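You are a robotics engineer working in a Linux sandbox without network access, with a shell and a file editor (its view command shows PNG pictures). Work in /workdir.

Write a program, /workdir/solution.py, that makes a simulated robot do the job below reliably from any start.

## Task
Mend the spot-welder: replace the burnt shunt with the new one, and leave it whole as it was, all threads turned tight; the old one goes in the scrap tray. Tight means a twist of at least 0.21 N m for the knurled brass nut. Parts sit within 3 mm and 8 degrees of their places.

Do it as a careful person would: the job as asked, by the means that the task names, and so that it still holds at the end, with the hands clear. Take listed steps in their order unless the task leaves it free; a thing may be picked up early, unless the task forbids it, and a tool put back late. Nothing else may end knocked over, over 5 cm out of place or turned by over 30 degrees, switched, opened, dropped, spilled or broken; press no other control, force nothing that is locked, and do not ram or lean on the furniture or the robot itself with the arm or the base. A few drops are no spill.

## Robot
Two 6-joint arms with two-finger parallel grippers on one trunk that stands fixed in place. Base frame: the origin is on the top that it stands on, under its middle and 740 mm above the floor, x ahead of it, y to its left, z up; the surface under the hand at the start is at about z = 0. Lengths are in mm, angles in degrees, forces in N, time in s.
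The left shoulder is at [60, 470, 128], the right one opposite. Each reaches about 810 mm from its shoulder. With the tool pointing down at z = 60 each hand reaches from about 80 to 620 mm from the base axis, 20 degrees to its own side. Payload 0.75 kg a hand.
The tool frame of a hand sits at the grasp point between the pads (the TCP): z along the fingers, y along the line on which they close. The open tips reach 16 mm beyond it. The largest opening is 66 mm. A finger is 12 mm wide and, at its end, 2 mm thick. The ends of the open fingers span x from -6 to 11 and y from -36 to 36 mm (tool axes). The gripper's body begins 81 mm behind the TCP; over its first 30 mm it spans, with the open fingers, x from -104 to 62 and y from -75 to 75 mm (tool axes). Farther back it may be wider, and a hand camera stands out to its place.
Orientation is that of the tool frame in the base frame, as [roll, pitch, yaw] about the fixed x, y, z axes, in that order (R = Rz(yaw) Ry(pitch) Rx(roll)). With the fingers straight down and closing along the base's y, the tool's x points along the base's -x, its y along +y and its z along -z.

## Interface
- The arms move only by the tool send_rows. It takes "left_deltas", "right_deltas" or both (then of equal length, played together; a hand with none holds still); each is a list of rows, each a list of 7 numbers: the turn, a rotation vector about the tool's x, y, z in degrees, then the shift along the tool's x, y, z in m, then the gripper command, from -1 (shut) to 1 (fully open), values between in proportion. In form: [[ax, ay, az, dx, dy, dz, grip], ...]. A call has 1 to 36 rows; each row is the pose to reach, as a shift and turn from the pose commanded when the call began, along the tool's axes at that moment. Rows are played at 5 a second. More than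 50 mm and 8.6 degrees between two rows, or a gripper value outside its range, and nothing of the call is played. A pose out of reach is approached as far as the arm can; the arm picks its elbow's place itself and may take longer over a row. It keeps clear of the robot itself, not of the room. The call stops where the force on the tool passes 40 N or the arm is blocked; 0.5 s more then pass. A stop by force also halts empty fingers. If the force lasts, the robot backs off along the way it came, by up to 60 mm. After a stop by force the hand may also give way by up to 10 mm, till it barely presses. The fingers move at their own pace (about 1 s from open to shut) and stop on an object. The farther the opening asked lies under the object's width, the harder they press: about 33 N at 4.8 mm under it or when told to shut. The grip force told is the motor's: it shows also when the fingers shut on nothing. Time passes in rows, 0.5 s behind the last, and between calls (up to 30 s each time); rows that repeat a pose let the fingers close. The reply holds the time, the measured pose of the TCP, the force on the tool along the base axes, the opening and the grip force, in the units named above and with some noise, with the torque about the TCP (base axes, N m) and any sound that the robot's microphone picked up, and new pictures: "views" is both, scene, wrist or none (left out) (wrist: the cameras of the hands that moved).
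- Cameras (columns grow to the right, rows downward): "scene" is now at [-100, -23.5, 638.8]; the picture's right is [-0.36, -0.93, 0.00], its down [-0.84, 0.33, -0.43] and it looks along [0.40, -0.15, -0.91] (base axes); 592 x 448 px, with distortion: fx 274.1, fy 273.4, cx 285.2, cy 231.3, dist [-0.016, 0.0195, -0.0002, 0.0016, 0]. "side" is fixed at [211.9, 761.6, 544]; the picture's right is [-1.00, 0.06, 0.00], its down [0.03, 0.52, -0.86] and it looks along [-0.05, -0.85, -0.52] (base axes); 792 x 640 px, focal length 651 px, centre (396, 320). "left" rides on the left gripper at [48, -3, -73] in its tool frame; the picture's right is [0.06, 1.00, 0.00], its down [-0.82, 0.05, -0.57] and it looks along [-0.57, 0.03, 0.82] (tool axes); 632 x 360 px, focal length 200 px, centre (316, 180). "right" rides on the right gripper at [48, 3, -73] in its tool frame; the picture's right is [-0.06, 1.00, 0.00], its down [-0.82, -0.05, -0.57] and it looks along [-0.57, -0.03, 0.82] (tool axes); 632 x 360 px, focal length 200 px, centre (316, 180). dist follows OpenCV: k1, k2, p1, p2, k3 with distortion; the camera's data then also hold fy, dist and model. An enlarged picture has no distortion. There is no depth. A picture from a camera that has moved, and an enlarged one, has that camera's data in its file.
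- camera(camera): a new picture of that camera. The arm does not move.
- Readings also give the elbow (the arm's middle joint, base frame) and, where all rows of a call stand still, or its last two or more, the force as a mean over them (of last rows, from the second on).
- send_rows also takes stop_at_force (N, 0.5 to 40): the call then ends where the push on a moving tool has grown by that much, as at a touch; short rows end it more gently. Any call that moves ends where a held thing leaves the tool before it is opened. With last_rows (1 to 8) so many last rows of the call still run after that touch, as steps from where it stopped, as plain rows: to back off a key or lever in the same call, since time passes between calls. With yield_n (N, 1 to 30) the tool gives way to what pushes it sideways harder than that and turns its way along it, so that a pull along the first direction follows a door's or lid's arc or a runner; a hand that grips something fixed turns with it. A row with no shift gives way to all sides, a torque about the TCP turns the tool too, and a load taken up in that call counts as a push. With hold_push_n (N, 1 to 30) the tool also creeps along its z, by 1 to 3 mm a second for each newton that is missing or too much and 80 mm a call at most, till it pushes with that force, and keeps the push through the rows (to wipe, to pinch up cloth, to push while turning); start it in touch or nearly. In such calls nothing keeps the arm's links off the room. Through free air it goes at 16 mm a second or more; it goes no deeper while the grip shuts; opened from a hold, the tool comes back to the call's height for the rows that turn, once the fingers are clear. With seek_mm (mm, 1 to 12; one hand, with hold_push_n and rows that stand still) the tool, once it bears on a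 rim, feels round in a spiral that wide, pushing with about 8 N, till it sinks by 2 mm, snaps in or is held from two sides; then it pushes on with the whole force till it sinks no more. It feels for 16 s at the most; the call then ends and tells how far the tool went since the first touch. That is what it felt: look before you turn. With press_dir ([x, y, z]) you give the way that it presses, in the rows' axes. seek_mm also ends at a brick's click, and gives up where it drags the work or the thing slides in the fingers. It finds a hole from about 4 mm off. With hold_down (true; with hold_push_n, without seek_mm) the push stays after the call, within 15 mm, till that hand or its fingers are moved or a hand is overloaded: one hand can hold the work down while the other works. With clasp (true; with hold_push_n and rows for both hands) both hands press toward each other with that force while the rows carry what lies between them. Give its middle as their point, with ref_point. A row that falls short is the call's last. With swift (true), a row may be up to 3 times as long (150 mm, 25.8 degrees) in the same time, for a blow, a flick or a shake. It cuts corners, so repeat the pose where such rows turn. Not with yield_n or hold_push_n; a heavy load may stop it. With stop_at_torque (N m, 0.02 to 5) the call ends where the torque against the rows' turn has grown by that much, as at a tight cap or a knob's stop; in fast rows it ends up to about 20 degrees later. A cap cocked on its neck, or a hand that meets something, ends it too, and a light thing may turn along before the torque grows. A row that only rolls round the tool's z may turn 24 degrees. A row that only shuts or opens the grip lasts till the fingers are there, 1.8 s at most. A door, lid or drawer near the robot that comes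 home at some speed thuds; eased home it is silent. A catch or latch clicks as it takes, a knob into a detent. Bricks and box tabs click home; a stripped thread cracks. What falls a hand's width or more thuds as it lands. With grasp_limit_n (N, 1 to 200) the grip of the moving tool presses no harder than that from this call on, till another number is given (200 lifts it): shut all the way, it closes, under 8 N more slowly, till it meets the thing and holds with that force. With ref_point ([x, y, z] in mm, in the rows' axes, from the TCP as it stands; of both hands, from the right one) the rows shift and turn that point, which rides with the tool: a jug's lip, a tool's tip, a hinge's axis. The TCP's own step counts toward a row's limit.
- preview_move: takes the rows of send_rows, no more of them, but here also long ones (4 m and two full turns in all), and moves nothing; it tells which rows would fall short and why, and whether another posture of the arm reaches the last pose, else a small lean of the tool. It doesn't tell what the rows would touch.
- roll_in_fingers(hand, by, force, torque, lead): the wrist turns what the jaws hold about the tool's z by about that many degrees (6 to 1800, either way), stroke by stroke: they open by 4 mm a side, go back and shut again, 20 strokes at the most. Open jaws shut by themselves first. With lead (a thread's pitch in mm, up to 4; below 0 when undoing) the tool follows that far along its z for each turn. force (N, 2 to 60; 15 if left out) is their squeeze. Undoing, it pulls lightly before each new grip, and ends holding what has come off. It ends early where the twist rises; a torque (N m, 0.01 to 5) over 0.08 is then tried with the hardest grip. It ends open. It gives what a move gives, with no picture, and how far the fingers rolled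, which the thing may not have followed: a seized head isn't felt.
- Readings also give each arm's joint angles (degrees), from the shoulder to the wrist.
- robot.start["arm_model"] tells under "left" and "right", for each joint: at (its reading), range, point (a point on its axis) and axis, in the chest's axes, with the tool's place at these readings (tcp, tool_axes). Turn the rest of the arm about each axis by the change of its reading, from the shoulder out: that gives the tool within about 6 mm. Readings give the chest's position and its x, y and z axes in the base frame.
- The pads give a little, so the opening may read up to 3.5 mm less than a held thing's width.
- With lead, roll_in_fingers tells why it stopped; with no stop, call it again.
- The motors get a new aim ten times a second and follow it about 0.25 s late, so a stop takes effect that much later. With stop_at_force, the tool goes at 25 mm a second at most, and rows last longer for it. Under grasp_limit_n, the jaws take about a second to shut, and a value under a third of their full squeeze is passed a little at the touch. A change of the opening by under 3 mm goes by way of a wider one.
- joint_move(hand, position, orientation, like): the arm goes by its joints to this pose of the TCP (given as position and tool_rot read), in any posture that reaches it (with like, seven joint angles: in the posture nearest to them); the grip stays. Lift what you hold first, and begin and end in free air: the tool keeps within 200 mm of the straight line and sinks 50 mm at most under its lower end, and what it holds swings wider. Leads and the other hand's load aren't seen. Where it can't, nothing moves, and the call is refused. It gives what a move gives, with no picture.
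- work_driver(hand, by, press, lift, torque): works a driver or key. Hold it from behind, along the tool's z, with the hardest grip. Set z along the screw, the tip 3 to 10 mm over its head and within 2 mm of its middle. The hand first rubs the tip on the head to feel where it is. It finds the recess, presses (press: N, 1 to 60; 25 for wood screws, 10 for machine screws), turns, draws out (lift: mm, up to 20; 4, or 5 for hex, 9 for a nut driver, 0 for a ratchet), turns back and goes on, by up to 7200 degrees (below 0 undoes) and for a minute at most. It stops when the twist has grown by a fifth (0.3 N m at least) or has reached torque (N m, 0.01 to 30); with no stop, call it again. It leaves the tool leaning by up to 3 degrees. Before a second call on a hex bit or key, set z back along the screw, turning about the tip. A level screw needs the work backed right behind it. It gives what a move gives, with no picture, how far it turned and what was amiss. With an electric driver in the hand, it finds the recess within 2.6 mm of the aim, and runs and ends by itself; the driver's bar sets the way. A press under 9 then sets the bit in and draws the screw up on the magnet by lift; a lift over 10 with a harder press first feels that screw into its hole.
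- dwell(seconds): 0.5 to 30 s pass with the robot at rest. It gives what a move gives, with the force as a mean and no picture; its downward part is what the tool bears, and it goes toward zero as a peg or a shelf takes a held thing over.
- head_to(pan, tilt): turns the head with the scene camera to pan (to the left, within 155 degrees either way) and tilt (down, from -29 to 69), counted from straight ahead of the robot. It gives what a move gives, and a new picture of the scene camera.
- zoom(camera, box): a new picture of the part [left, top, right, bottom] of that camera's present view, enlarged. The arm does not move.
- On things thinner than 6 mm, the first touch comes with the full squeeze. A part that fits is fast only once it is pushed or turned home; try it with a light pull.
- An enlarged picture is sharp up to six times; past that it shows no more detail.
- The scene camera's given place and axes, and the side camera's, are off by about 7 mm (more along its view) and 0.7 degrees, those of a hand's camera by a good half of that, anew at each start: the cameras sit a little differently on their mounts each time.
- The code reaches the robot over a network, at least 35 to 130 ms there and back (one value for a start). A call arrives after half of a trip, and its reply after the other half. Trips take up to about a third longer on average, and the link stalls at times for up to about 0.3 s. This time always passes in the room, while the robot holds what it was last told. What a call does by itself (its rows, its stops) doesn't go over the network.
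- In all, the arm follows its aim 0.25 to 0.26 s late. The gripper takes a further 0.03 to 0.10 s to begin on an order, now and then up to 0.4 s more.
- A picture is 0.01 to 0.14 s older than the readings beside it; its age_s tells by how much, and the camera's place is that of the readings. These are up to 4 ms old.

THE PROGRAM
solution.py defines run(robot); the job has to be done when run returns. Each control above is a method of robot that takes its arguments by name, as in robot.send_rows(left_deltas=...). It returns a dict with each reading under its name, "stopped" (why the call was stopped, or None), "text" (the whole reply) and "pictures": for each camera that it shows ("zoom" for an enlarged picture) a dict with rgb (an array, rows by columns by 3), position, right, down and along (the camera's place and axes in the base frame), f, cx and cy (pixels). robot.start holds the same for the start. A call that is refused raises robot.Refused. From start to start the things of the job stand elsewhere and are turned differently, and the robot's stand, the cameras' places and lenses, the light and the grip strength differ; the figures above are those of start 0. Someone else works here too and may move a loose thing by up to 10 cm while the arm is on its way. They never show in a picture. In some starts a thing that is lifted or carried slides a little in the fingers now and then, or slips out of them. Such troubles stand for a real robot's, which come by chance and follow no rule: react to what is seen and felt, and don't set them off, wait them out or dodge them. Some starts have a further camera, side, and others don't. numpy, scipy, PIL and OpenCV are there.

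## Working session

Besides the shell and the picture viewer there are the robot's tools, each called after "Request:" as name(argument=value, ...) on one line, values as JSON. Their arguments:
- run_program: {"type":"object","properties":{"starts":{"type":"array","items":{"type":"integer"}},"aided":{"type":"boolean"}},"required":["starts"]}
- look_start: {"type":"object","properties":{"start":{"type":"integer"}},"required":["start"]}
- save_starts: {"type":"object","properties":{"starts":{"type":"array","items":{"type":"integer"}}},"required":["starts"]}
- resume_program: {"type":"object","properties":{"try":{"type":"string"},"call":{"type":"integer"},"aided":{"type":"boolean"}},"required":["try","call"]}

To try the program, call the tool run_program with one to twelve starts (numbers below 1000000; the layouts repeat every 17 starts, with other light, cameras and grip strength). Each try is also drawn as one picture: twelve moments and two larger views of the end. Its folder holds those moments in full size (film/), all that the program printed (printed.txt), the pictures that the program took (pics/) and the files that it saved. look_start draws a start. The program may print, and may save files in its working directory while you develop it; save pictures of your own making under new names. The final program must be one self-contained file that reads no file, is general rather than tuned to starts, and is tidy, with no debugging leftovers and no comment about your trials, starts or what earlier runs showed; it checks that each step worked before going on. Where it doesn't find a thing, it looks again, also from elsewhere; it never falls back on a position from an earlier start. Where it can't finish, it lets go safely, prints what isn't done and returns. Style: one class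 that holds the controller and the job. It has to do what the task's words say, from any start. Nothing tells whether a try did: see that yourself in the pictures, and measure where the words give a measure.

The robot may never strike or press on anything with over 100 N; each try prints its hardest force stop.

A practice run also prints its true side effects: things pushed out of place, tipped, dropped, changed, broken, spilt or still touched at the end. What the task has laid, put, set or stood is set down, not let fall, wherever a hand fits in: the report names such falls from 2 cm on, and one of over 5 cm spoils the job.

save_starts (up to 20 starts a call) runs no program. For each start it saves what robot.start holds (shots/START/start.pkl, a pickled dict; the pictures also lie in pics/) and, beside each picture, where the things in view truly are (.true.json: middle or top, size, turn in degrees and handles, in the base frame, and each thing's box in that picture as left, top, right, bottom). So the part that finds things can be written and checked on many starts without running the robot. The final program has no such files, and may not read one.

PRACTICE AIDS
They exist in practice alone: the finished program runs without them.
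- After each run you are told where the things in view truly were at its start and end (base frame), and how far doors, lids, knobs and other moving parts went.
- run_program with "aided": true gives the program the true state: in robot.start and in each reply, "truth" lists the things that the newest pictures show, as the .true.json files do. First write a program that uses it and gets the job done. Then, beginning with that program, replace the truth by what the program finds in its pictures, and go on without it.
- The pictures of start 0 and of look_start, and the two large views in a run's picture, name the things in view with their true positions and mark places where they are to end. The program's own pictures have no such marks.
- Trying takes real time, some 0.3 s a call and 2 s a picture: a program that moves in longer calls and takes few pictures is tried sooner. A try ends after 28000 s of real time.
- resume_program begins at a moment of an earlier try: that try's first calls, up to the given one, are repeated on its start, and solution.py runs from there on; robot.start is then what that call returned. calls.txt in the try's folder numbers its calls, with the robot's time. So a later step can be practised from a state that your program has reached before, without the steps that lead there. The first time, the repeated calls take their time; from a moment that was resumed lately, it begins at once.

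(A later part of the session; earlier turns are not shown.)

```bash
cd /workdir && cat src/f_hand.py
```

```text
    # ------------------------------------------------------------ handling

    @staticmethod
    def lowest(arm, pose):
        """The height of the lowest point of the fingers or of their load."""
        if arm.load:
            return apply(pose @ arm.load.in_hand, part_hull(arm.load.shape))[:, 2].min()
        return apply(pose, (0, 0, TIP))[2]

    def aloft(self, arm, pose):
        """The pose, raised till the hand clears the welder and all on it, and drawn in as far as the arm needs."""
        tops = [apply(place, corners(low, high))[:, 2].max() for place, low, high in self.blockers(but=arm.load)]
        pose = raised(pose, max(0.0, CRUISE - pose[2, 3], max(tops + [STUD_TOP]) + 15 - self.lowest(arm, pose)))
        way = backed(pose, WRIST)[:3, 3] - arm.points[1]
        excess = norm(way[:2]) - np.sqrt((STRETCH - 4) ** 2 - way[2] ** 2)
        return frame((*unit(way[:2]) * -max(excess, 0), 0)) @ pose

    def travel(self, arm, goal):
        """Rises clear of the welder and goes to a pose above the goal."""
        above = self.aloft(arm, self.tool(arm))
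        if self.tool(arm)[2, 3] < above[2, 3] - 8:
            self.glide(arm, above)
        self.swing(arm, self.aloft(arm, goal))

    def rest(self, arm):
        """Takes the arm out of the other's way and out of the head's view."""
        if not arm.resting:
            self.travel(arm, downward((280, 500 * arm.side, 240)))
            arm.resting = True

    def make_way_for(self, arm):
        self.rest(self.right if arm is self.left else self.left)

    def held(self, arm):
        """Where the load is."""
        return self.tool(arm) @ arm.load.in_hand

    @staticmethod
    def holding(arm, pose):
        """Where the tool has to be for its load to have this pose."""
        in_hand = arm.load.in_hand
        if arm.load.shape.round and tilt(in_hand) > 176:
            in_hand = downward(in_hand[:3, 3])
        return pose @ inv(in_hand)

    def within_reach(self, arm, goal):
        """Whether the hand can work at a pose and come there from above, with some way to spare in the wrist."""
        for pose in (goal, backed(goal, 45), raised(goal, CRUISE + 20 - goal[2, 3])):
            joints = self.solve(arm, pose)
            if joints is None or not 20 < joints[4] < 120 or abs(joints[5]) > 168:
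                return False
        return True

    def clearance(self, part, goal, opening):
        """How near a hand that comes for a part along its own axis gets to anything else."""
        points = np.vstack([apply(backed(goal, by), hand_hull(opening)) for by in (0, 22, 45)])
        return gap(points, self.surroundings(but=part))

    def close_on(self, part, width):
        """Shuts the fingers on a part and makes sure that they hold something that wide."""
        arm = part.arm
        self.set_grip(arm, 0)
        if not -5 < self.width(arm) - width < 2.5:
            self.set_grip(arm, width + 12)
            raise RuntimeError(f"the fingers missed the {part.name}")
        arm.load, part.in_hand, part.well_held = part, inv(self.tool(arm)) @ part.pose, True

    def let_go(self, arm):
        arm.load.pose, arm.load = self.held(arm), None
        self.set_grip(arm, self.width(arm) + 12)

    def slide(self, arm, place, height, step):
        """Moves the load straight up or down to a height above a place, step by step, till something holds it back.

        Gives the height that it has come to.
        """
        now, stalls = self.held(arm)[2, 3] - place[2, 3], 0
        sense, weight = np.sign(height - now), 2.5 * (arm.load.shape is SHUNT)
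        for _ in range(40):
            resistance = -sense * (self.state[arm.name + "_ft_force"][2] + weight)
            if (height - now) * sense < 1.5 or stalls > 4 or resistance > (24, 12, 8)[min(stalls, 2)]:
                break
            aim = raised(place, now + sense * (step + 1.5 * stalls))
            self.glide(arm, self.holding(arm, aim), pace=2.5, touching=True)
            before, now = now, self.held(arm)[2, 3] - place[2, 3]
            stalls = stalls + 1 if (now - before) * sense < 1.0 else 0
        return now

    def lower(self, arm, place):
        """Lowers the load till it bears on something. Gives how far it then is above the place."""
        if self.held(arm)[2, 3] > place[2, 3] + 10:
            self.slide(arm, place, 7, 6)
        return self.slide(arm, place, -12, 3)

    def set_down(self, arm, place):
        """Puts the load down on a place below it and lets go."""
        self.glide(arm, self.holding(arm, raised(place, 40)))
        self.sight(arm)
        self.check_hold(arm)
        self.settle(arm, self.holding(arm, raised(place, 11)), 2.0, 3.0)
        expect(self.lower(arm, place) < 9, f"something is in the way of the {arm.load.name}")
        self.check_hold(arm)
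        self.let_go(arm)

    def slip_on(self, part):
        """Puts the part in the hand over the end of its stud or studs."""
        arm, rim = part.arm, raised(part.seat, STUD_TOP - part.shape.seat)
        self.travel(arm, self.holding(arm, raised(rim, 20)))
        self.sight(arm, part.seat[:3, 3])
        for shift in ((0, 0), (0, 0), (1.5, 0), (-1.5, 0), (0, 1.5), (0, -1.5), (3, 0), (-3, 0)):
            self.check_hold(arm)
            self.settle(arm, self.holding(arm, raised(rim, 9)), 1.2, 2.0)
            self.sight(arm, part.seat[:3, 3])
            self.check_hold(arm)
            aim = frame((*shift, 0)) @ rim
            self.settle(arm, self.holding(arm, raised(aim, 3.5)), 0.55, 1.5)
            if self.slide(arm, aim, -5.5, 4.5) > -3:
                self.stir(arm, 4.0)
                self.slide(arm, aim, -5.5, 4.5)
            part.on_stud = self.held(arm)[2, 3] < STUD_TOP - 3
            if part.on_stud:
                return
        raise RuntimeError(f"the {part.name} does not go onto its stud")

    def free_place(self, arm):
        """The handiest pose for the load on a bare spot of the bench, as nearly upright as the hand can bring it."""
        part, lying = arm.load, levelled(righted(arm.load.in_hand), 10)
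        hull = apply(lying, part_hull(part.shape))
        lying = frame((*-hull.mean(0)[:2], -hull[:, 2].min())) @ lying
        for _ in range(2):
            bare = (bench_map(self.picture(), self.welder, self.obstacles()) < 0) & ~ON_PLATE
            room = cv2.distanceTransform(cv2.medianBlur(bare.astype(np.uint8), 3), cv2.DIST_L2, 5)
            room = CELL * room - part.shape.half[1]
            from_trunk = norm(apply(self.welder, CELLS)[..., :2], axis=-1)
            cost = norm(CELLS - (-90, 150 * arm.side, 0), axis=-1) + 8 * np.maximum(45 - room, 0)
            usable = (room > 15) & (from_trunk > 165) & (CELLS[..., 0] < 200) & (CELLS[..., 1] * arm.side > 30)
            spots = CELLS[usable][np.argsort(cost[usable])][:2000:20]
            for (x, y, _), yaw in itertools.product(spots, (0, -40, 40, -80)):
                place = self.welder @ level((x, y, 0), yaw * arm.side) @ lying
                goal = self.holding(arm, place)
                if self.clearance(part, raised(goal, 20), 66) > 12 and self.within_reach(arm, goal):
                    return place
            self.rest(arm)
        raise RuntimeError("there is no room on the bench")

    def proper_holds(self, part):
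        """The grips to work with, best first: the tool's pose in the part's frame, and the width between the pads."""
        shape = part.shape
        if shape.round:
            return [(downward((0, 0, shape.grip)), 2 * shape.half[0])]
        astride = [(downward((0, 0, shape.grip), 0, lean), 2 * shape.arch) for lean in (0, -8, -16, -24)]
        if part is self.spare:
            return [hold for hold in astride if self.within_reach(part.arm, part.seat @ hold[0])]
        return [(backed(downward((0, 0, shape.height - 5), 90 * part.arm.side * way, 20 * way), 8), 2 * shape.half[0])
                for way in (1, -1)] + astride

    def hold_at_seat(self, part):
        for pose, width in self.proper_holds(part):
            if self.within_reach(part.arm, part.seat @ pose):
                return pose, width
        raise RuntimeError(f"the seat of the {part.name} is out of reach")

    def grasps(self, part):
        """Every way to grip a loose part, with what speaks against it.

        Each part is the same when turned round, so a grasp also tells which way it is taken to lie.
        """
        shape = part.shape
        holds = [(pose, width, 3.0 * rank, True) for rank, (pose, width) in enumerate(self.proper_holds(part))]
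        for pose, width, depth in makeshift_holds(shape):
            askew = max(0.0, tilt(righted(inv(pose))) - np.degrees(6 / shape.half[1]))
            holds.append((pose, width, 150 + 2 * askew - 0.3 * tilt(pose) - 3 * depth, False))
        toward_welder = unit((self.welder - part.pose)[:2, 3] + (40, 0))
        for (pose, width, cost, proper), yaw in itertools.product(holds, range(0, 360, 15 if shape.round else 180)):
            place = part.pose @ level((0, 0, 0), yaw)
            tool = place @ pose
            slant = 180 - tilt(tool)
            if slant < 55:
                cost += 0.5 * slant + 10 * tool[:2, 0] @ toward_welder + 30 * abs(tool[2, 1])
                cost += sum(80 * np.exp(-(norm(offset(tool, failed)) / 30) ** 2) for failed in part.tried)
                for spare, margin, extra in ((15, 2.0, 0), (8, 1.0, 25), (6, -3.0, 250)):
                    yield SimpleNamespace(pose=pose, width=width, place=place, proper=proper,
                                          opening=min(width + spare, 66), margin=margin, cost=cost + extra)

    def grasp_for(self, part):
        """The best grasp on a loose part that the hand has room and reach for."""
        self.ground(part, np.array([0, 0, 1]))
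        for grasp in sorted(self.grasps(part), key=lambda each: each.cost):
            goal = grasp.place @ grasp.pose
            if self.clearance(part, goal, grasp.opening) > grasp.margin and self.within_reach(part.arm, goal):
                return grasp
        raise RuntimeError(f"the {part.name} is out of reach")

    def approach(self, part):
        """Brings the open hand near a loose part and measures where it lies. Gives the grasp."""
        arm = part.arm
        for _ in range(3):
            grasp = self.grasp_for(part)
            part.pose, near = grasp.place, backed(grasp.place @ grasp.pose, 45)
            self.travel(arm, near)
            self.set_grip(arm, grasp.opening)
            self.glide(arm, raised(near, 20))
            sighted = self.sight(arm)
            part.tried.append(part.pose @ grasp.pose)
            expect(self.look_at(arm, part, 20), f"the {part.name} is not where it was")
            if not sighted or self.clearance(part, part.pose @ grasp.pose, grasp.opening) > grasp.margin - 3:
                break
        return grasp

    def pick_up(self, part):
        """Takes up a loose part."""
        arm, grasp = part.arm, self.approach(part)
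        self.settle(arm, backed(part.pose @ grasp.pose, 45), 2.5, 5)
        self.settle(arm, backed(part.pose @ grasp.pose, 18), 1.5, 3)
        expect(self.look_at(arm, part, 4, least=0.3), f"the {part.name} is not where it was")
        self.settle(arm, part.pose @ grasp.pose, 0.9)
        self.close_on(part, grasp.width)
        part.well_held = grasp.proper
        self.glide(arm, raised(backed(self.tool(arm), 20), 5), pace=4)
        part.tried.clear()

    def lift_off(self, part):
        """Draws a collar or a shunt off its stud or studs."""
        arm, (hold, width) = part.arm, self.hold_at_seat(part)
        self.travel(arm, part.seat @ hold)
        self.set_grip(arm, width + 13)
        self.sight(arm)
        self.settle(arm, raised(part.seat @ hold, 16), 1.5, 3)
        self.sight(arm)
        self.settle(arm, part.seat @ hold, 0.9)
        part.pose = part.seat
        self.close_on(part, width)
        expect(self.draw_off(part, part.seat), f"the {part.name} sticks on its stud")

    def draw_off(self, part, seat):
        """Pulls lightly on the part in the hand. Tells whether it came clear of its stud."""
        stud = STUD_TOP - seat[2, 3]
        part.on_stud = self.slide(part.arm, seat, stud + 7, 6) < stud + 3
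        return not part.on_stud

    # ------------------------------------------------------------ threads

    @staticmethod
    def stroke_left(arm, sense):
        """How far the hand can still roll clockwise (sense 1) or the other way (sense -1, then below 0)."""
        return arm.side * arm.command[5] + sense * STROKE / 2

    def twist(self, arm):
        return self.state[arm.name + "_torque"][2]

    def regrip(self, nut, height, sense):
        """Winds the open hand back for a full stroke in that sense, and grips the nut at that height."""
        arm = nut.arm
        if arm.load:
            self.let_go(arm)
        self.urge(arm, 0, self.stroke_left(arm, -sense))
        nut.pose = level((*nut.seat[:2, 3], height), heading(self.tool(arm)) + 180)
        self.settle(arm, nut.pose @ downward((0, 0, NUT.grip)), 1.1, 1.5)
        self.close_on(nut, 2 * NUT.half[0])

    def nut_height(self, nut):
        """Brings the open hand over a nut and measures how high it sits on its stud."""
        arm, above = nut.arm, nut.seat @ downward((0, 0, 48))
        if arm.load:
            self.let_go(arm)
        self.travel(arm, above)
        self.set_grip(arm, 2 * NUT.half[0] + 12)
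        self.sight(arm)
        self.settle(arm, above, 1.5, 3)
        expect(self.look_on_stud(nut), f"the {nut.name} is not on its stud")
        return nut.pose[2, 3]

    def unscrew(self, nut):
        """Turns a nut till it comes off its stud."""
        arm, height = nut.arm, self.nut_height(nut)
        for stroke in range(12):
            self.regrip(nut, height, -1)
            if stroke or height < THREAD_END - LEAD:
                self.urge(arm, 4, -STROKE)
                height = min(height + LEAD, THREAD_END)
            if height > THREAD_END - LEAD and self.draw_off(nut, level(nut.seat[:3, 3], heading(self.held(arm)))):
                return
        raise RuntimeError(f"the {nut.name} does not come off")

    def screw_down(self, nut):
        """Turns a nut till the twist rises. Gives what the wrist read while it turned freely; None if it never rose."""
        arm, height, running = nut.arm, self.nut_height(nut), []
        for _ in range(10):
            self.regrip(nut, height, 1)
            height = max(height - LEAD, NUT.seat)
            if not self.urge(arm, -3, STROKE, 18 if height > NUT.seat + 1.5 else 4.5, stop_at_torque=0.25):
                return max(np.median(running), 0.05) if running else 0.12
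            running.append(self.twist(arm))
        return None

    def tighten(self, nut):
        """Screws a nut home and tightens it little by little. Gives the twist that it took."""
        friction, twists, best = self.screw_down(nut), [], 0.0
        while friction is not None and best < 1.6 * TIGHT and len(twists) < 30:
            self.urge(nut.arm, 0, 1.5)
            twists.append(self.twist(nut.arm) - friction)
            best = max(best, sum(twists[-3:]) / 3)
        return best
```

```bash
cd /workdir && cat src/g_job.py src/z_run.py; cat dev/mk.sh; cat dev/harness.py; cat dev/exp22.py
```

```text
    # ------------------------------------------------------------ the job

    def survey(self):
        """Finds the things of the job and calibrates each arm against the welder."""
        self.rest(self.left)
        self.rest(self.right)
        self.find_welder()
        for part in self.parts:
            part.seat = self.welder @ frame((0, STUD_Y * part.arm.side * part.shape.round, part.shape.seat))
            if part is not self.spare:
                part.pose, part.on_stud = part.seat, True
        for arm, loose in ((self.right, self.tray), (self.left, self.spare)):
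            self.make_way_for(arm)
            seen = self.spot(None, loose)
            self.calibrate(arm)
            if not seen:
                self.find(loose)

    def calibrate(self, arm):
        mounted = False
        views = ((-70, 200, 200, 0), (-30, 120, 200, 0), (-50, 160, 190, -20), (0, 65, 170, -35))
        for x, y, z, yaw in 3 * views:
            view = self.welder @ downward((x, y * arm.side, z), yaw * arm.side)
            if self.solve(arm, view) is not None:
                self.swing(arm, view)
                mounted = mounted or self.calibrate_mount(arm)
                if mounted and self.sight(arm) and len(arm.sightings) == len(views):
                    return
        raise RuntimeError(f"the {arm.name} hand's camera does not make out the welder")

    def grip(self, part):
        """Gets a part into the hand, from wherever it is. Tells whether it sits there fit to work with."""
        if not part.arm.load:
            if not part.on_stud:
                self.pick_up(part)
            elif part.shape is NUT:
                self.unscrew(part)
            else:
                self.lift_off(part)
        self.check_hold(part.arm)
        return part.well_held and (not part.shape.round or tilt(part.in_hand) > 172)

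    def take(self, part):
        """Gets a part properly into the hand, by way of the bench if need be."""
        if not self.grip(part):
            self.lay_aside(part)
            expect(self.grip(part), f"the {part.name} sits askew in the fingers")

    def lay_aside(self, part):
        """Leaves a part upright on the bench. One that lies on its back is turned over in stages."""
        for _ in range(4):
            self.grip(part)
            place = self.free_place(part.arm)
            self.travel(part.arm, self.holding(part.arm, place))
            self.set_down(part.arm, place)
            part.pose = levelled(part.pose, 10)
            if tilt(part.pose) > 10:
                self.find(part)
            if tilt(part.pose) < 10:
                return
        raise RuntimeError(f"the {part.name} does not come to lie upright")

    def in_tray(self, part):
        hull = apply(inv(self.tray.pose) @ part.pose, part_hull(part.shape))
        return (abs(hull[:, :2]) < TRAY.half).all() and hull[:, 2].max() < TRAY.floor + part.shape.height + 10

    def scrap(self, part):
        arm, tray = part.arm, self.tray
        if not self.look_at(None, tray, 20):
            self.find(tray)
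        if self.in_tray(part) and not arm.load:
            return
        self.take(part)
        tray.pose = level(tray.pose[:3, 3], heading(tray.pose) % 180)
        if not self.within_reach(arm, self.holding(arm, tray.pose)):
            tray.pose = tray.pose @ level((0, 0, 0), 180)
        self.travel(arm, self.holding(arm, tray.pose))
        expect(self.look_at(arm, tray, 20) or self.look_at(None, tray, 20), "the scrap tray is not where it was")
        place = level((*tray.pose[:2, 3], TRAY.floor), heading(tray.pose))
        self.set_down(arm, place)
        self.rest(arm)
        seen = self.look_at(None, tray, 20) and self.look_at(None, part, 20, place)
        expect(seen and self.in_tray(part), f"the {part.name} is not inside the tray")

    def put_on(self, part):
        arm = part.arm
        self.take(part)
        self.slip_on(part)
        if self.lower(arm, part.seat) > 5:
            self.stir(arm, 3.0)
            expect(self.lower(arm, part.seat) < 5, f"the {part.name} sticks on its stud")
        self.let_go(arm)
        self.glide(arm, raised(self.tool(arm), 35))
        expect(self.look_on_stud(part) and part.pose[2, 3] < part.shape.seat + 5, f"the {part.name} is not seated")

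    def screw_on(self, nut):
        if not nut.on_stud:
            self.take(nut)
            self.slip_on(nut)
            self.urge(nut.arm, -2, self.stroke_left(nut.arm, 1))
        nut.twist = self.tighten(nut)
        if self.nut_height(nut) > NUT.seat + 3.5 or not nut.twist:
            self.lay_aside(nut)
            raise RuntimeError(f"the {nut.name} does not run down its thread")
        expect(nut.twist > 1.2 * TIGHT, f"the {nut.name} does not get tight")

    def see_through(self, action, part):
        """Does a step. Where it goes wrong, finds the part anew and starts over, unless the same keeps happening."""
        self.rest(self.left)
        self.rest(self.right)
        self.scene_before, troubles = self.picture(), []
        while True:
            try:
                if part.arm.load and part.on_stud:
                    self.let_go(part.arm)
                if troubles and not part.arm.load:
                    self.find(part)
                return action(part)
            except RuntimeError as trouble:
                troubles.append(str(trouble))
                if troubles.count(troubles[-1]) > 4:
                    raise
                print(f"Starting the step over, as {trouble}.")

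    def withdraw(self):
        """Puts down what a hand still holds and takes both hands clear."""
        for arm in (self.left, self.right):
            with contextlib.suppress(RuntimeError, self.robot.Refused):
                if arm.load and arm.load.on_stud:
                    self.lower(arm, level(arm.load.seat[:3, 3], heading(self.held(arm))))
                    self.let_go(arm)
                elif arm.load:
                    self.lay_aside(arm.load)
            with contextlib.suppress(RuntimeError, self.robot.Refused):
                self.rest(arm)

    def mend(self):
        steps = [(self.lay_aside, part) for part in self.nuts + self.collars[::-1]]
        steps += [(self.scrap, self.burnt), (self.put_on, self.spare)]
        steps += [(self.put_on, collar) for collar in self.collars] + [(self.screw_on, nut) for nut in self.nuts[::-1]]
        try:
            self.survey()
            while steps:
                self.see_through(*steps[0])
                del steps[0]
            print("The welder is mended;", ", ".join(f"the {nut.name} took {nut.twist:.2f} N m" for nut in self.nuts))
        except (RuntimeError, self.robot.Refused) as trouble:
            undone = ", ".join(f"{action.__name__.replace('_', ' ')} the {part.name}" for action, part in steps)
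            print(f"Giving up, as {trouble}. Not done: {undone}.")
        self.withdraw()


def run(robot):
    WelderRepair(robot).mend()
#!/bin/bash
cd /workdir; cat src/[a-y]_*.py > solution.py
if [ -n "$1" ]; then cat dev/harness.py dev/$1.py >> solution.py; else cat src/z_*.py >> solution.py; fi
python3 -m py_compile solution.py


# ======================= dev harness
import pickle, time, builtins
np.set_printoptions(precision=2, suppress=True, linewidth=220)
_LOG = open('out.txt', 'w')
_CTX = SimpleNamespace(n=0, k=0, fits=[], rec=[], save=True)
def say(*a):
    builtins.print(' '.join(' '.join(str(x).split()) for x in (f'[{_CTX.n}]',) + a), file=_LOG, flush=True)
def print(*a):
    builtins.print(f'[{_CTX.n}]', *a); say('PRINT !!!', *a)
_fit = fit
def fit(pictures, pose, outline, doubt, reaches, blockers=(), prior=None):
    import sys
    r = _fit(pictures, pose, outline, doubt, reaches, blockers, prior)
    f = sys._getframe(1); who = f.f_code.co_name
    if who.startswith('<'): who = f.f_back.f_code.co_name
    if who == 'recognise': _CTX.rec.append((merit(pictures[0], r), r, pictures, outline, blockers)); return r
    return _show(who, r, pictures, pose, outline, blockers, prior)
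def _show(who, r, pictures, pose, outline, blockers, prior=None):
    _CTX.k += 1
    say('   fit', _CTX.k, who, 'share %.2f' % r.share, r.count, 'moved', offset(r.pose, pose if prior is None else prior), 'sd', np.sqrt(np.diag(r.spread)))
    for i, p in enumerate(pictures):
        im = np.ascontiguousarray(p.image[..., ::-1].astype(np.uint8))
        rows = seen_edges(p, r.pose, outline, blockers); Q = apply(inv(p.pose) @ r.pose, rows[:, :3])
        for a in project(p, Q[in_view(p, Q)]): cv2.circle(im, tuple((a * 16).astype(int)), 14, (0, 255, 0), -1, cv2.LINE_AA, 4)
        cv2.imwrite('fit%03d_%d_n%d_%s.jpg' % (_CTX.k, i, _CTX.n, who), im)
    return r
class Dev(WelderRepair):
    truth = None
    def call(self, control, **k):
        r = super().call(control, **k); _CTX.n += 1
        if r.get('truth'): self.truth = r['truth']; self.tell()
        if control not in ('zoom', 'head_to', 'camera'):
            h = k.get('hand') or ('left' if 'left_deltas' in k else 'right'); s = self.state
            import sys
            f = sys._getframe(1); names = []
            while f and len(names) < 3: names += [f.f_code.co_name] * (f.f_code.co_name != 'w'); f = f.f_back
            T = self.tool(getattr(self, h)); T = T if self.welder is None else inv(self.welder) @ T
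            known = ('time_s', 'left_', 'right_', 'chest', 'head pan', 'stops so far', 'left joints', 'right joints')
            extra = [l for l in r['text'].split('\n') if not l.startswith(known)]
            say(h[0].upper(), '<'.join(n for n in names if n != 'play'), {a: b for a, b in k.items() if 'deltas' not in a and a != 'hand'} or '', 't', s['time_s'], T[:3, 3].round(1), 'z', np.degrees(T[:2, 2]).round(1), 'F', s[h + '_ft_force'], 'Tz', s[h + '_torque'][2], 'w', s[h + '_gripper_width'], s[h + '_finger_force'], 'q6', s[h + '_joint angles'][6], r['stopped'] or '', *extra)
        return r
    def picture(self, arm=None, target=None, span=0.0):
        p = super().picture(arm, target, span)
        d = dict(vars(p)); d['image'] = cv2.imencode('.png', p.image.astype(np.uint8))[1]; d['clear'] = np.packbits(p.clear)
        d.update(n=_CTX.n, arm=arm.name if arm else None, welder=self.welder, mount=arm.mount if arm else None, width=self.width(arm) if arm else None, truth=self.truth, target=target, blockers=self.blockers(),
                 parts=[(q.name, None if q.pose is None else (self.held(q.arm) if q.arm.load is q else q.pose), q.arm.load is q) for q in self.parts])
        with open('pics.pkl', 'ab') as f: pickle.dump(d, f)
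        return p
    def snap(self, name, target, span, arm=None, side=True):
        p = self.picture(arm, target, span); ims = [p.image[..., ::-1].astype(np.uint8)]
        if side and 'side' in self.lenses:
            l = self.lenses['side']; x, y, d = apply(inv(self.told_pose(l)), target); u = np.array([l['cx'], l['cy']]) + l['f'] * np.array([x, y]) / d
            hh = np.array([1.24, 1]) * span * l['f'] / d / 2
            try: ims.append(self.call('zoom', camera='side', box=np.r_[u - hh, u + hh].tolist())['pictures']['zoom']['rgb'][..., ::-1])
            except self.robot.Refused: pass
        cv2.imwrite('snap%03d_%s.jpg' % (_CTX.n, name), np.hstack([cv2.resize(i, (i.shape[1] * 360 // i.shape[0], 360), interpolation=cv2.INTER_AREA) for i in ims]))
        self.tell()
    def tell(self):
        for o in self.truth or []:
            if 'centre' in o and any(w in o['name'] for w in ('nut', 'collar', 'shunt', 'tray')):
                key = (o['name'], *o['centre'], o['yaw'] // 3, o['tilt'])
                if key not in _CTX.fits: _CTX.fits.append(key); say('      truth', o['name'], o['centre'], 'yaw', o['yaw'], 'tilt', o['tilt'], o['foot_top_z'])
def _trace(name):
    def w(self, *a, **k):
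        lab = ' '.join(getattr(x, 'name', None) or getattr(x, '__name__', '') for x in a if isinstance(x, SimpleNamespace) or callable(x))
        if name in ('see_through', 'find'): say('>>>', name, lab)
        if name == 'find': self.snap('find', apply(self.welder, (0, 60 * a[0].arm.side, 0)), 450)
        t0 = time.process_time(); r = getattr(WelderRepair, name)(self, *a, **k)
        part = next((x for x in a if isinstance(x, SimpleNamespace) and hasattr(x, 'shape')), None)
        extra = []
        if name == 'recognise':
            m, f, ps, o, b = max(_CTX.rec, key=lambda e: e[0]); _show('recognise', f, ps, f.pose, o, b)
            say('     merits', [(int(e[0]), int(tilt(e[1].pose))) for e in sorted(_CTX.rec, key=lambda e: -e[0])[:8]], 'lead', apply(inv(self.welder), a[2]).round(), 'found', (inv(self.welder) @ f.pose)[:3, 3].round()); _CTX.rec = []
        if name == 'check_hold' and a[0].load: extra = [a[0].load.in_hand[:3, 3], rotvec(a[0].load.in_hand @ downward((0, 0, 0)))]
        elif part is not None and part.pose is not None: extra = [(inv(self.welder) @ part.pose)[:3, 3], '%.1f' % heading(part.pose), 'tilt %.0f' % tilt(part.pose)]
        if name == 'free_place': extra = [(inv(self.welder) @ r)[:3, 3], 'tilt %.0f' % tilt(r), 'q', self.solve(a[0], self.holding(a[0], r)).round()]
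        if name == 'grasp_for': extra += ['proper', r.proper, 'w', r.width, 'open', r.opening, 'cost %.0f' % r.cost, 'slant %.0f' % (180 - tilt(r.place @ r.pose)), 'left %.0f' % tilt(righted(inv(r.pose))), 'q', self.solve(part.arm, r.place @ r.pose), '%.1fs' % (time.process_time() - t0)]
        bad = isinstance(r, (bool, np.bool_)) and not r
        if bad or name not in ('sight', 'settle', 'regrip', 'close_on', 'calibrate_mount'): say('!!!' if bad else '===', name, lab, '' if name in ('free_place', 'grasp_for') else r, *extra)
        return r
    w.__name__ = name
    setattr(Dev, name, w)
for _n in 'see_through find spot recognise examine grasp_for look_at look_on_stud check_hold slip_on set_down lower pick_up lift_off unscrew tighten screw_down scrap put_on free_place sight settle regrip close_on calibrate_mount'.split(): _trace(_n)
class Skip(Exception): pass
class Dropper(Dev):
    """Loosens the grip on purpose, to practise the recovery."""
    fuse = None
    def call(self, control, **k):
        if control == 'send_rows' and self.fuse is not None:
            h = 'left' if 'left_deltas' in k else 'right'; arm = getattr(self, h); rows = k[h + '_deltas']
            if arm.load and not arm.load.on_stud and self.held(arm)[2, 3] > 12 and arm.opening == 0:
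                at = np.cumsum(norm(np.diff(np.vstack([np.zeros(3), np.array(rows)[:, 3:6] * 1000]), axis=0), axis=1))
                if at[-1] > self.fuse:
                    i = int(np.argmax(at > self.fuse)); self.fuse = None
                    while len(rows) < min(i + 7, 36): rows.append(list(rows[-1]))
                    for r in rows[i:i + 3]: r[6] = (self.width(arm) + 5) / 33 - 1
                    say('!!! DROP', arm.load.name, 'row', i, 'of', len(rows))
                else: self.fuse -= at[-1]
        return super().call(control, **k)
class Trial(Dropper):
    def go(self):
        rng = np.random.default_rng(int(abs(self.state['left_position'][0] * 1000 + self.state['right_position'][1] * 10)))
        self.survey()
        for part in self.nuts + self.collars[::-1] + [self.burnt, self.spare]:
            arm = part.arm
            if part is not self.spare and any(q.on_stud and q.shape.seat > part.shape.seat and (part is self.burnt or q.arm is arm) for q in self.parts): continue
            self.fuse = rng.uniform(0, 50) if rng.random() < 0.5 and part is not self.spare else rng.uniform(30, 200 if part is not self.spare else 450)
            try:
                self.see_through(self.put_on if part is self.spare else self.scrap if part is self.burnt else self.lay_aside, part)
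            except (RuntimeError, self.robot.Refused) as e:
                print('FAILED', part.name, e)
                if arm.load: self.let_go(arm)
                if part is self.burnt: break
        self.withdraw()
        self.snap('end', self.spare.seat[:3, 3], 450)
_pr = print
def print(*a):
    (say if 'slipped' in str(a) else _pr)(*a)
def run(robot):
    d = Trial(robot); d.truth = robot.start.get('truth'); d.tell(); d.go()
```

```bash
cd /workdir && cat tmp/t10.py; echo ------; cat tmp/t11.py; echo ------; cat tmp/t5.py; echo -----; cat tmp/ed.py; cat dev/job.py; cat dev/lib.py; ls runs | tail -8; ls -la tmp/*.pkl
```

```text
exec(open('/workdir/dev/lib.py').read())
def mask(a, b, p):
    change = cv2.GaussianBlur((tones(b.image) - tones(a.image))[..., :3], (0, 0), 0.7)
    change = cv2.dilate(norm(change - np.median(change, (0, 1)), axis=-1), np.ones((3, 3)))
    px = (np.indices(p.clear.shape)[::-1].transpose(1, 2, 0) - p.centre) * b.focal / p.focal + b.centre
    return (sample(change, px) > 0.15).astype(np.uint8)
T, F = [], []
for run, part, a, b, z, lead, true, starts in pickle.load(open('tmp/rec0.pkl', 'rb')) + pickle.load(open('tmp/rec1.pkl', 'rb')):
    if 'shunt' not in part: continue
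    p = pic(z); blockers = [(p.welder, np.add(low, 1), np.add(high, -1)) for low, high in SOLIDS]
    fits = [fit([p], s, outline_of(SHUNT), [8] * 3 + [15] * 3, (8, 6, 4, 3), blockers) for s in starts]
    m = mask(pic(a), pic(b), p); rows = []
    for f in fits:
        u = project(p, apply(inv(p.pose), f.points)).astype(int); ch = m[u[:, 1].clip(0, m.shape[0] - 1), u[:, 0].clip(0, m.shape[1] - 1)].mean() if len(u) else 0
        rows.append((merit(p, f), ch, f.share, norm(middle_of(SHUNT, f.pose) - true), tilt(f.pose)))
    r = max(rows, key=lambda r: r[0] * r[1] ** 2)
    (T if r[3] < 22 else F).append('%s/%d:%.2f:%.2f(%d)' % (run[-3:], r[0], r[1], r[2], r[0] * r[1] ** 2))
print('true', *T); print('false', *F)
------
src = open('/workdir/dev/lib.py').read(); exec(src)
start = pickle.load(open(sorted(glob.glob('/workdir/shots/*/start.pkl'))[0], 'rb'))
def askew(pose): return (tilt(pose) + 45) % 90 - 45
def steadied(shape, pose):
    m = frame(middle_of(shape, pose))
    return m @ frame(axes=turn(unit(np.cross(pose[:3, 2], (0, 0, 1))) * askew(pose))) @ inv(m) @ pose
s = open('/workdir/src/c_vision.py').read(); s = s[s.index('def sweep'):s.index('def edges_near')]
exec(s.replace('found.append((scores.max(),', 'found.append((scores.max() * (1.4 if abs(askew(picture.pose @ pose)) < 7 else 1),'))
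out = []
for run, part, a, b, z, lead, true, starts in pickle.load(open('tmp/rec0.pkl', 'rb')) + pickle.load(open('tmp/rec1.pkl', 'rb')):
    if 'shunt' in part: continue
    p = pic(z); w = WelderRepair(SimpleNamespace(start=start)); w.welder = p.welder
    for q, (name, pose, _) in zip(w.parts, p.parts): q.pose = pose
    q = [q for q in w.parts if q.name == part][0]; shape = q.shape; blockers = w.obstacles(but=q); eye = p.pose[:3, 3]
    rows = []
    for s in sweep(p, shape, lead, 19):
        f = fit([p], s, outline_of(shape), [8] * 3 + [15] * 3, (8, 6, 4, 3), blockers); rows.append((merit(p, f), f))
        if abs(askew(f.pose)) < 12:
            q.pose = steadied(shape, f.pose); w.ground(q, unit(eye - s[:3, 3]))
            f = fit([p], q.pose, outline_of(shape), [0.3, 0.3, 8, 4, 4, 1], (8, 6, 4, 3), blockers); rows.append((1.5 * merit(p, f), f))
    rows = [r for r in rows if not w.is_another(q, middle_of(shape, r[1].pose), eye) and norm(middle_of(shape, r[1].pose) - lead) < 44] or [(0, f)]
    m, f = max(rows, key=lambda r: r[0]); d = norm(middle_of(shape, f.pose) - true)
    tt = min([o for o in p.truth if 'centre' in o], key=lambda o: norm(o['centre'] - true))['tilt']
    ok = d < 8 and min(abs(tilt(f.pose) - tt), abs(180 - tilt(f.pose) - tt) if shape is COLLAR else 99) < 8
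    near = norm(lead - true) < 20
    out.append(('T' if ok else 'MISS' if near else 'F', '%s/%s%d:%d' % (run[-3:], part.split()[1][0], tilt(f.pose), m) + ('' if ok or not near else '(true %d, %d mm)' % (tt, d)), m))
for k in ('T', 'MISS', 'F'): print(k, sum(o[0] == k for o in out), *[o[1] for o in sorted(out, key=lambda o: o[2] * (1 if k == 'T' else -1)) if o[0] == k][:22])
------
exec(open('/workdir/dev/lib.py').read())
import time
start = pickle.load(open(sorted(glob.glob('/workdir/shots/*/start.pkl'))[0], 'rb'))
kind = sys.argv[1]; out = []
for c in cases():
    if ('shunt' in c.part) != (kind == 'shunt'): continue
    w = WelderRepair(SimpleNamespace(start=start))
    p = pic(c.D[c.n[2]]); w.welder = p.welder
    for q, (name, pose, _) in zip(w.parts, p.parts):
        q.pose = pose; q.seat = w.welder @ frame((0, STUD_Y * q.arm.side * q.shape.round, q.shape.seat))
    part = [q for q in w.parts if q.name == c.part][0]
    if part is w.spare: w.burnt.pose = None
    w.tray.pose = w.welder @ level((40, -355, 0), 90)
    w.picture = lambda *a: p
    ok = w.recognise(None, part, c.centre + 10 * unit(c.centre - p.pose[:3, 3])); print(c.run[-3:], c.part, (middle_of(part.shape, part.pose) - c.centre).round(), "False" * int(norm(middle_of(part.shape, part.pose) - c.centre) > 3))
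    out.append((c.run, c.part, ok, w.welder, [q.pose for q in w.parts], c.truth))
    print(c.run[-3:], c.part, ok, flush=True)
pickle.dump(out, open('tmp/poses_%s.pkl' % kind, 'wb'))
-----
def sub(p, *pairs):
    p='/workdir/'+p; s=open(p).read()
    for a,b in zip(pairs[::2],pairs[1::2]):
        assert s.count(a)==1,(p,s.count(a),a)
        s=s.replace(a,b)
    open(p,'w').write(s)
def cut(p, a, b, new):
    p='/workdir/'+p; s=open(p).read(); i=s.index(a); j=s.index(b,i) if b else len(s)
    open(p,'w').write(s[:i]+new+s[j:])
def run(robot):
    d = Dev(robot); d.truth = robot.start.get('truth'); d.tell()
    d.mend()
    d.snap('end', d.spare.seat[:3, 3], 150)
import sys, pickle, glob
exec(''.join(open(f).read() for f in sorted(glob.glob('/workdir/src/[a-y]_*.py'))))
np.set_printoptions(precision=2, suppress=True, linewidth=200)
def load(run):
    out = {}
    with open(sorted(glob.glob(f'/workdir/runs/{run}*'))[0] + '/pics.pkl', 'rb') as f:
        while True:
            try: d = pickle.load(f)
            except EOFError: break
            out[d['n']] = d
    return out
def pic(d):
    p = SimpleNamespace(**d); p.image = cv2.imdecode(d['image'], 1).astype(np.float32)
    p.clear = np.unpackbits(d['clear'])[:p.image.shape[0] * p.image.shape[1]].reshape(p.image.shape[:2]); return p
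def overlay(p, pose, outline, blockers=(), s=1, im=None, col=(0,255,0)):
    if im is None: im = cv2.resize(p.image[..., ::-1].astype(np.uint8), None, fx=s, fy=s, interpolation=cv2.INTER_CUBIC)
    rows = seen_edges(p, pose, outline, blockers); Q = apply(inv(p.pose) @ pose, rows[:, :3])
    for a in project(p, Q[in_view(p, Q)]): cv2.circle(im, tuple((((a + .5) * s - .5) * 16).astype(int)), 14, col, -1, cv2.LINE_AA, 4)
    return im
def rectify(p, pose, o, u, v, nu, nv, k):
    U, V = np.meshgrid(np.arange(nu * k) / k, np.arange(nv * k) / k)
    P = np.array(o) + U[..., None] * np.array(u) + V[..., None] * np.array(v)
    return sample(p.image, project(p, apply(inv(p.pose) @ pose, P)))
def cases(pattern='021_*'):
    for run in sorted(glob.glob('/workdir/runs/' + pattern)):
        name = run.split('/')[-1]; D = load(name)
        with open(run + '/cases.pkl', 'rb') as f:
            while True:
                try: c = pickle.load(f)
                except EOFError: break
                if c['centre'][2] > -20: yield SimpleNamespace(run=name, D=D, **c)
def sheet(ims, cols, size, out='/workdir/tmp/m.jpg'):
    ims = [(cv2.resize(i, size, interpolation=cv2.INTER_AREA), t) for i, t in ims]
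    for i, t in ims: cv2.putText(i, t, (3, 13), 0, 0.42, (0, 0, 0), 3); cv2.putText(i, t, (3, 13), 0, 0.42, (255, 255, 255), 1)
    ims = [i for i, t in ims]
    while len(ims) % cols: ims.append(np.zeros_like(ims[0]))
    cv2.imwrite(out, np.vstack([np.hstack(ims[i:i + cols]) for i in range(0, len(ims), cols)]))
def bgr(p): return np.ascontiguousarray(p.image[..., ::-1].astype(np.uint8))
021_start131
022_start1
022_start102
022_start103
023_start123
023_start124
023_start128
023_start129
-rw-r--r-- 1 agent agent     5886 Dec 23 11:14 tmp/B.pkl
-rw-r--r-- 1 agent agent     4602 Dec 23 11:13 tmp/T0.pkl
-rw-r--r-- 1 agent agent   220975 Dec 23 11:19 tmp/cal.pkl
-rw-r--r-- 1 agent agent     1164 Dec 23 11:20 tmp/mounts.pkl
-rw-r--r-- 1 agent agent    56027 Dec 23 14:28 tmp/poses_ring.pkl
-rw-r--r-- 1 agent agent    28051 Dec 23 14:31 tmp/poses_shunt.pkl
-rw-r--r-- 1 agent agent 82339705 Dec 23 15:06 tmp/rec0.pkl
-rw-r--r-- 1 agent agent 81008847 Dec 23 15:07 tmp/rec1.pkl
-rw-r--r-- 1 agent agent     5727 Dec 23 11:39 tmp/ref.pkl
```

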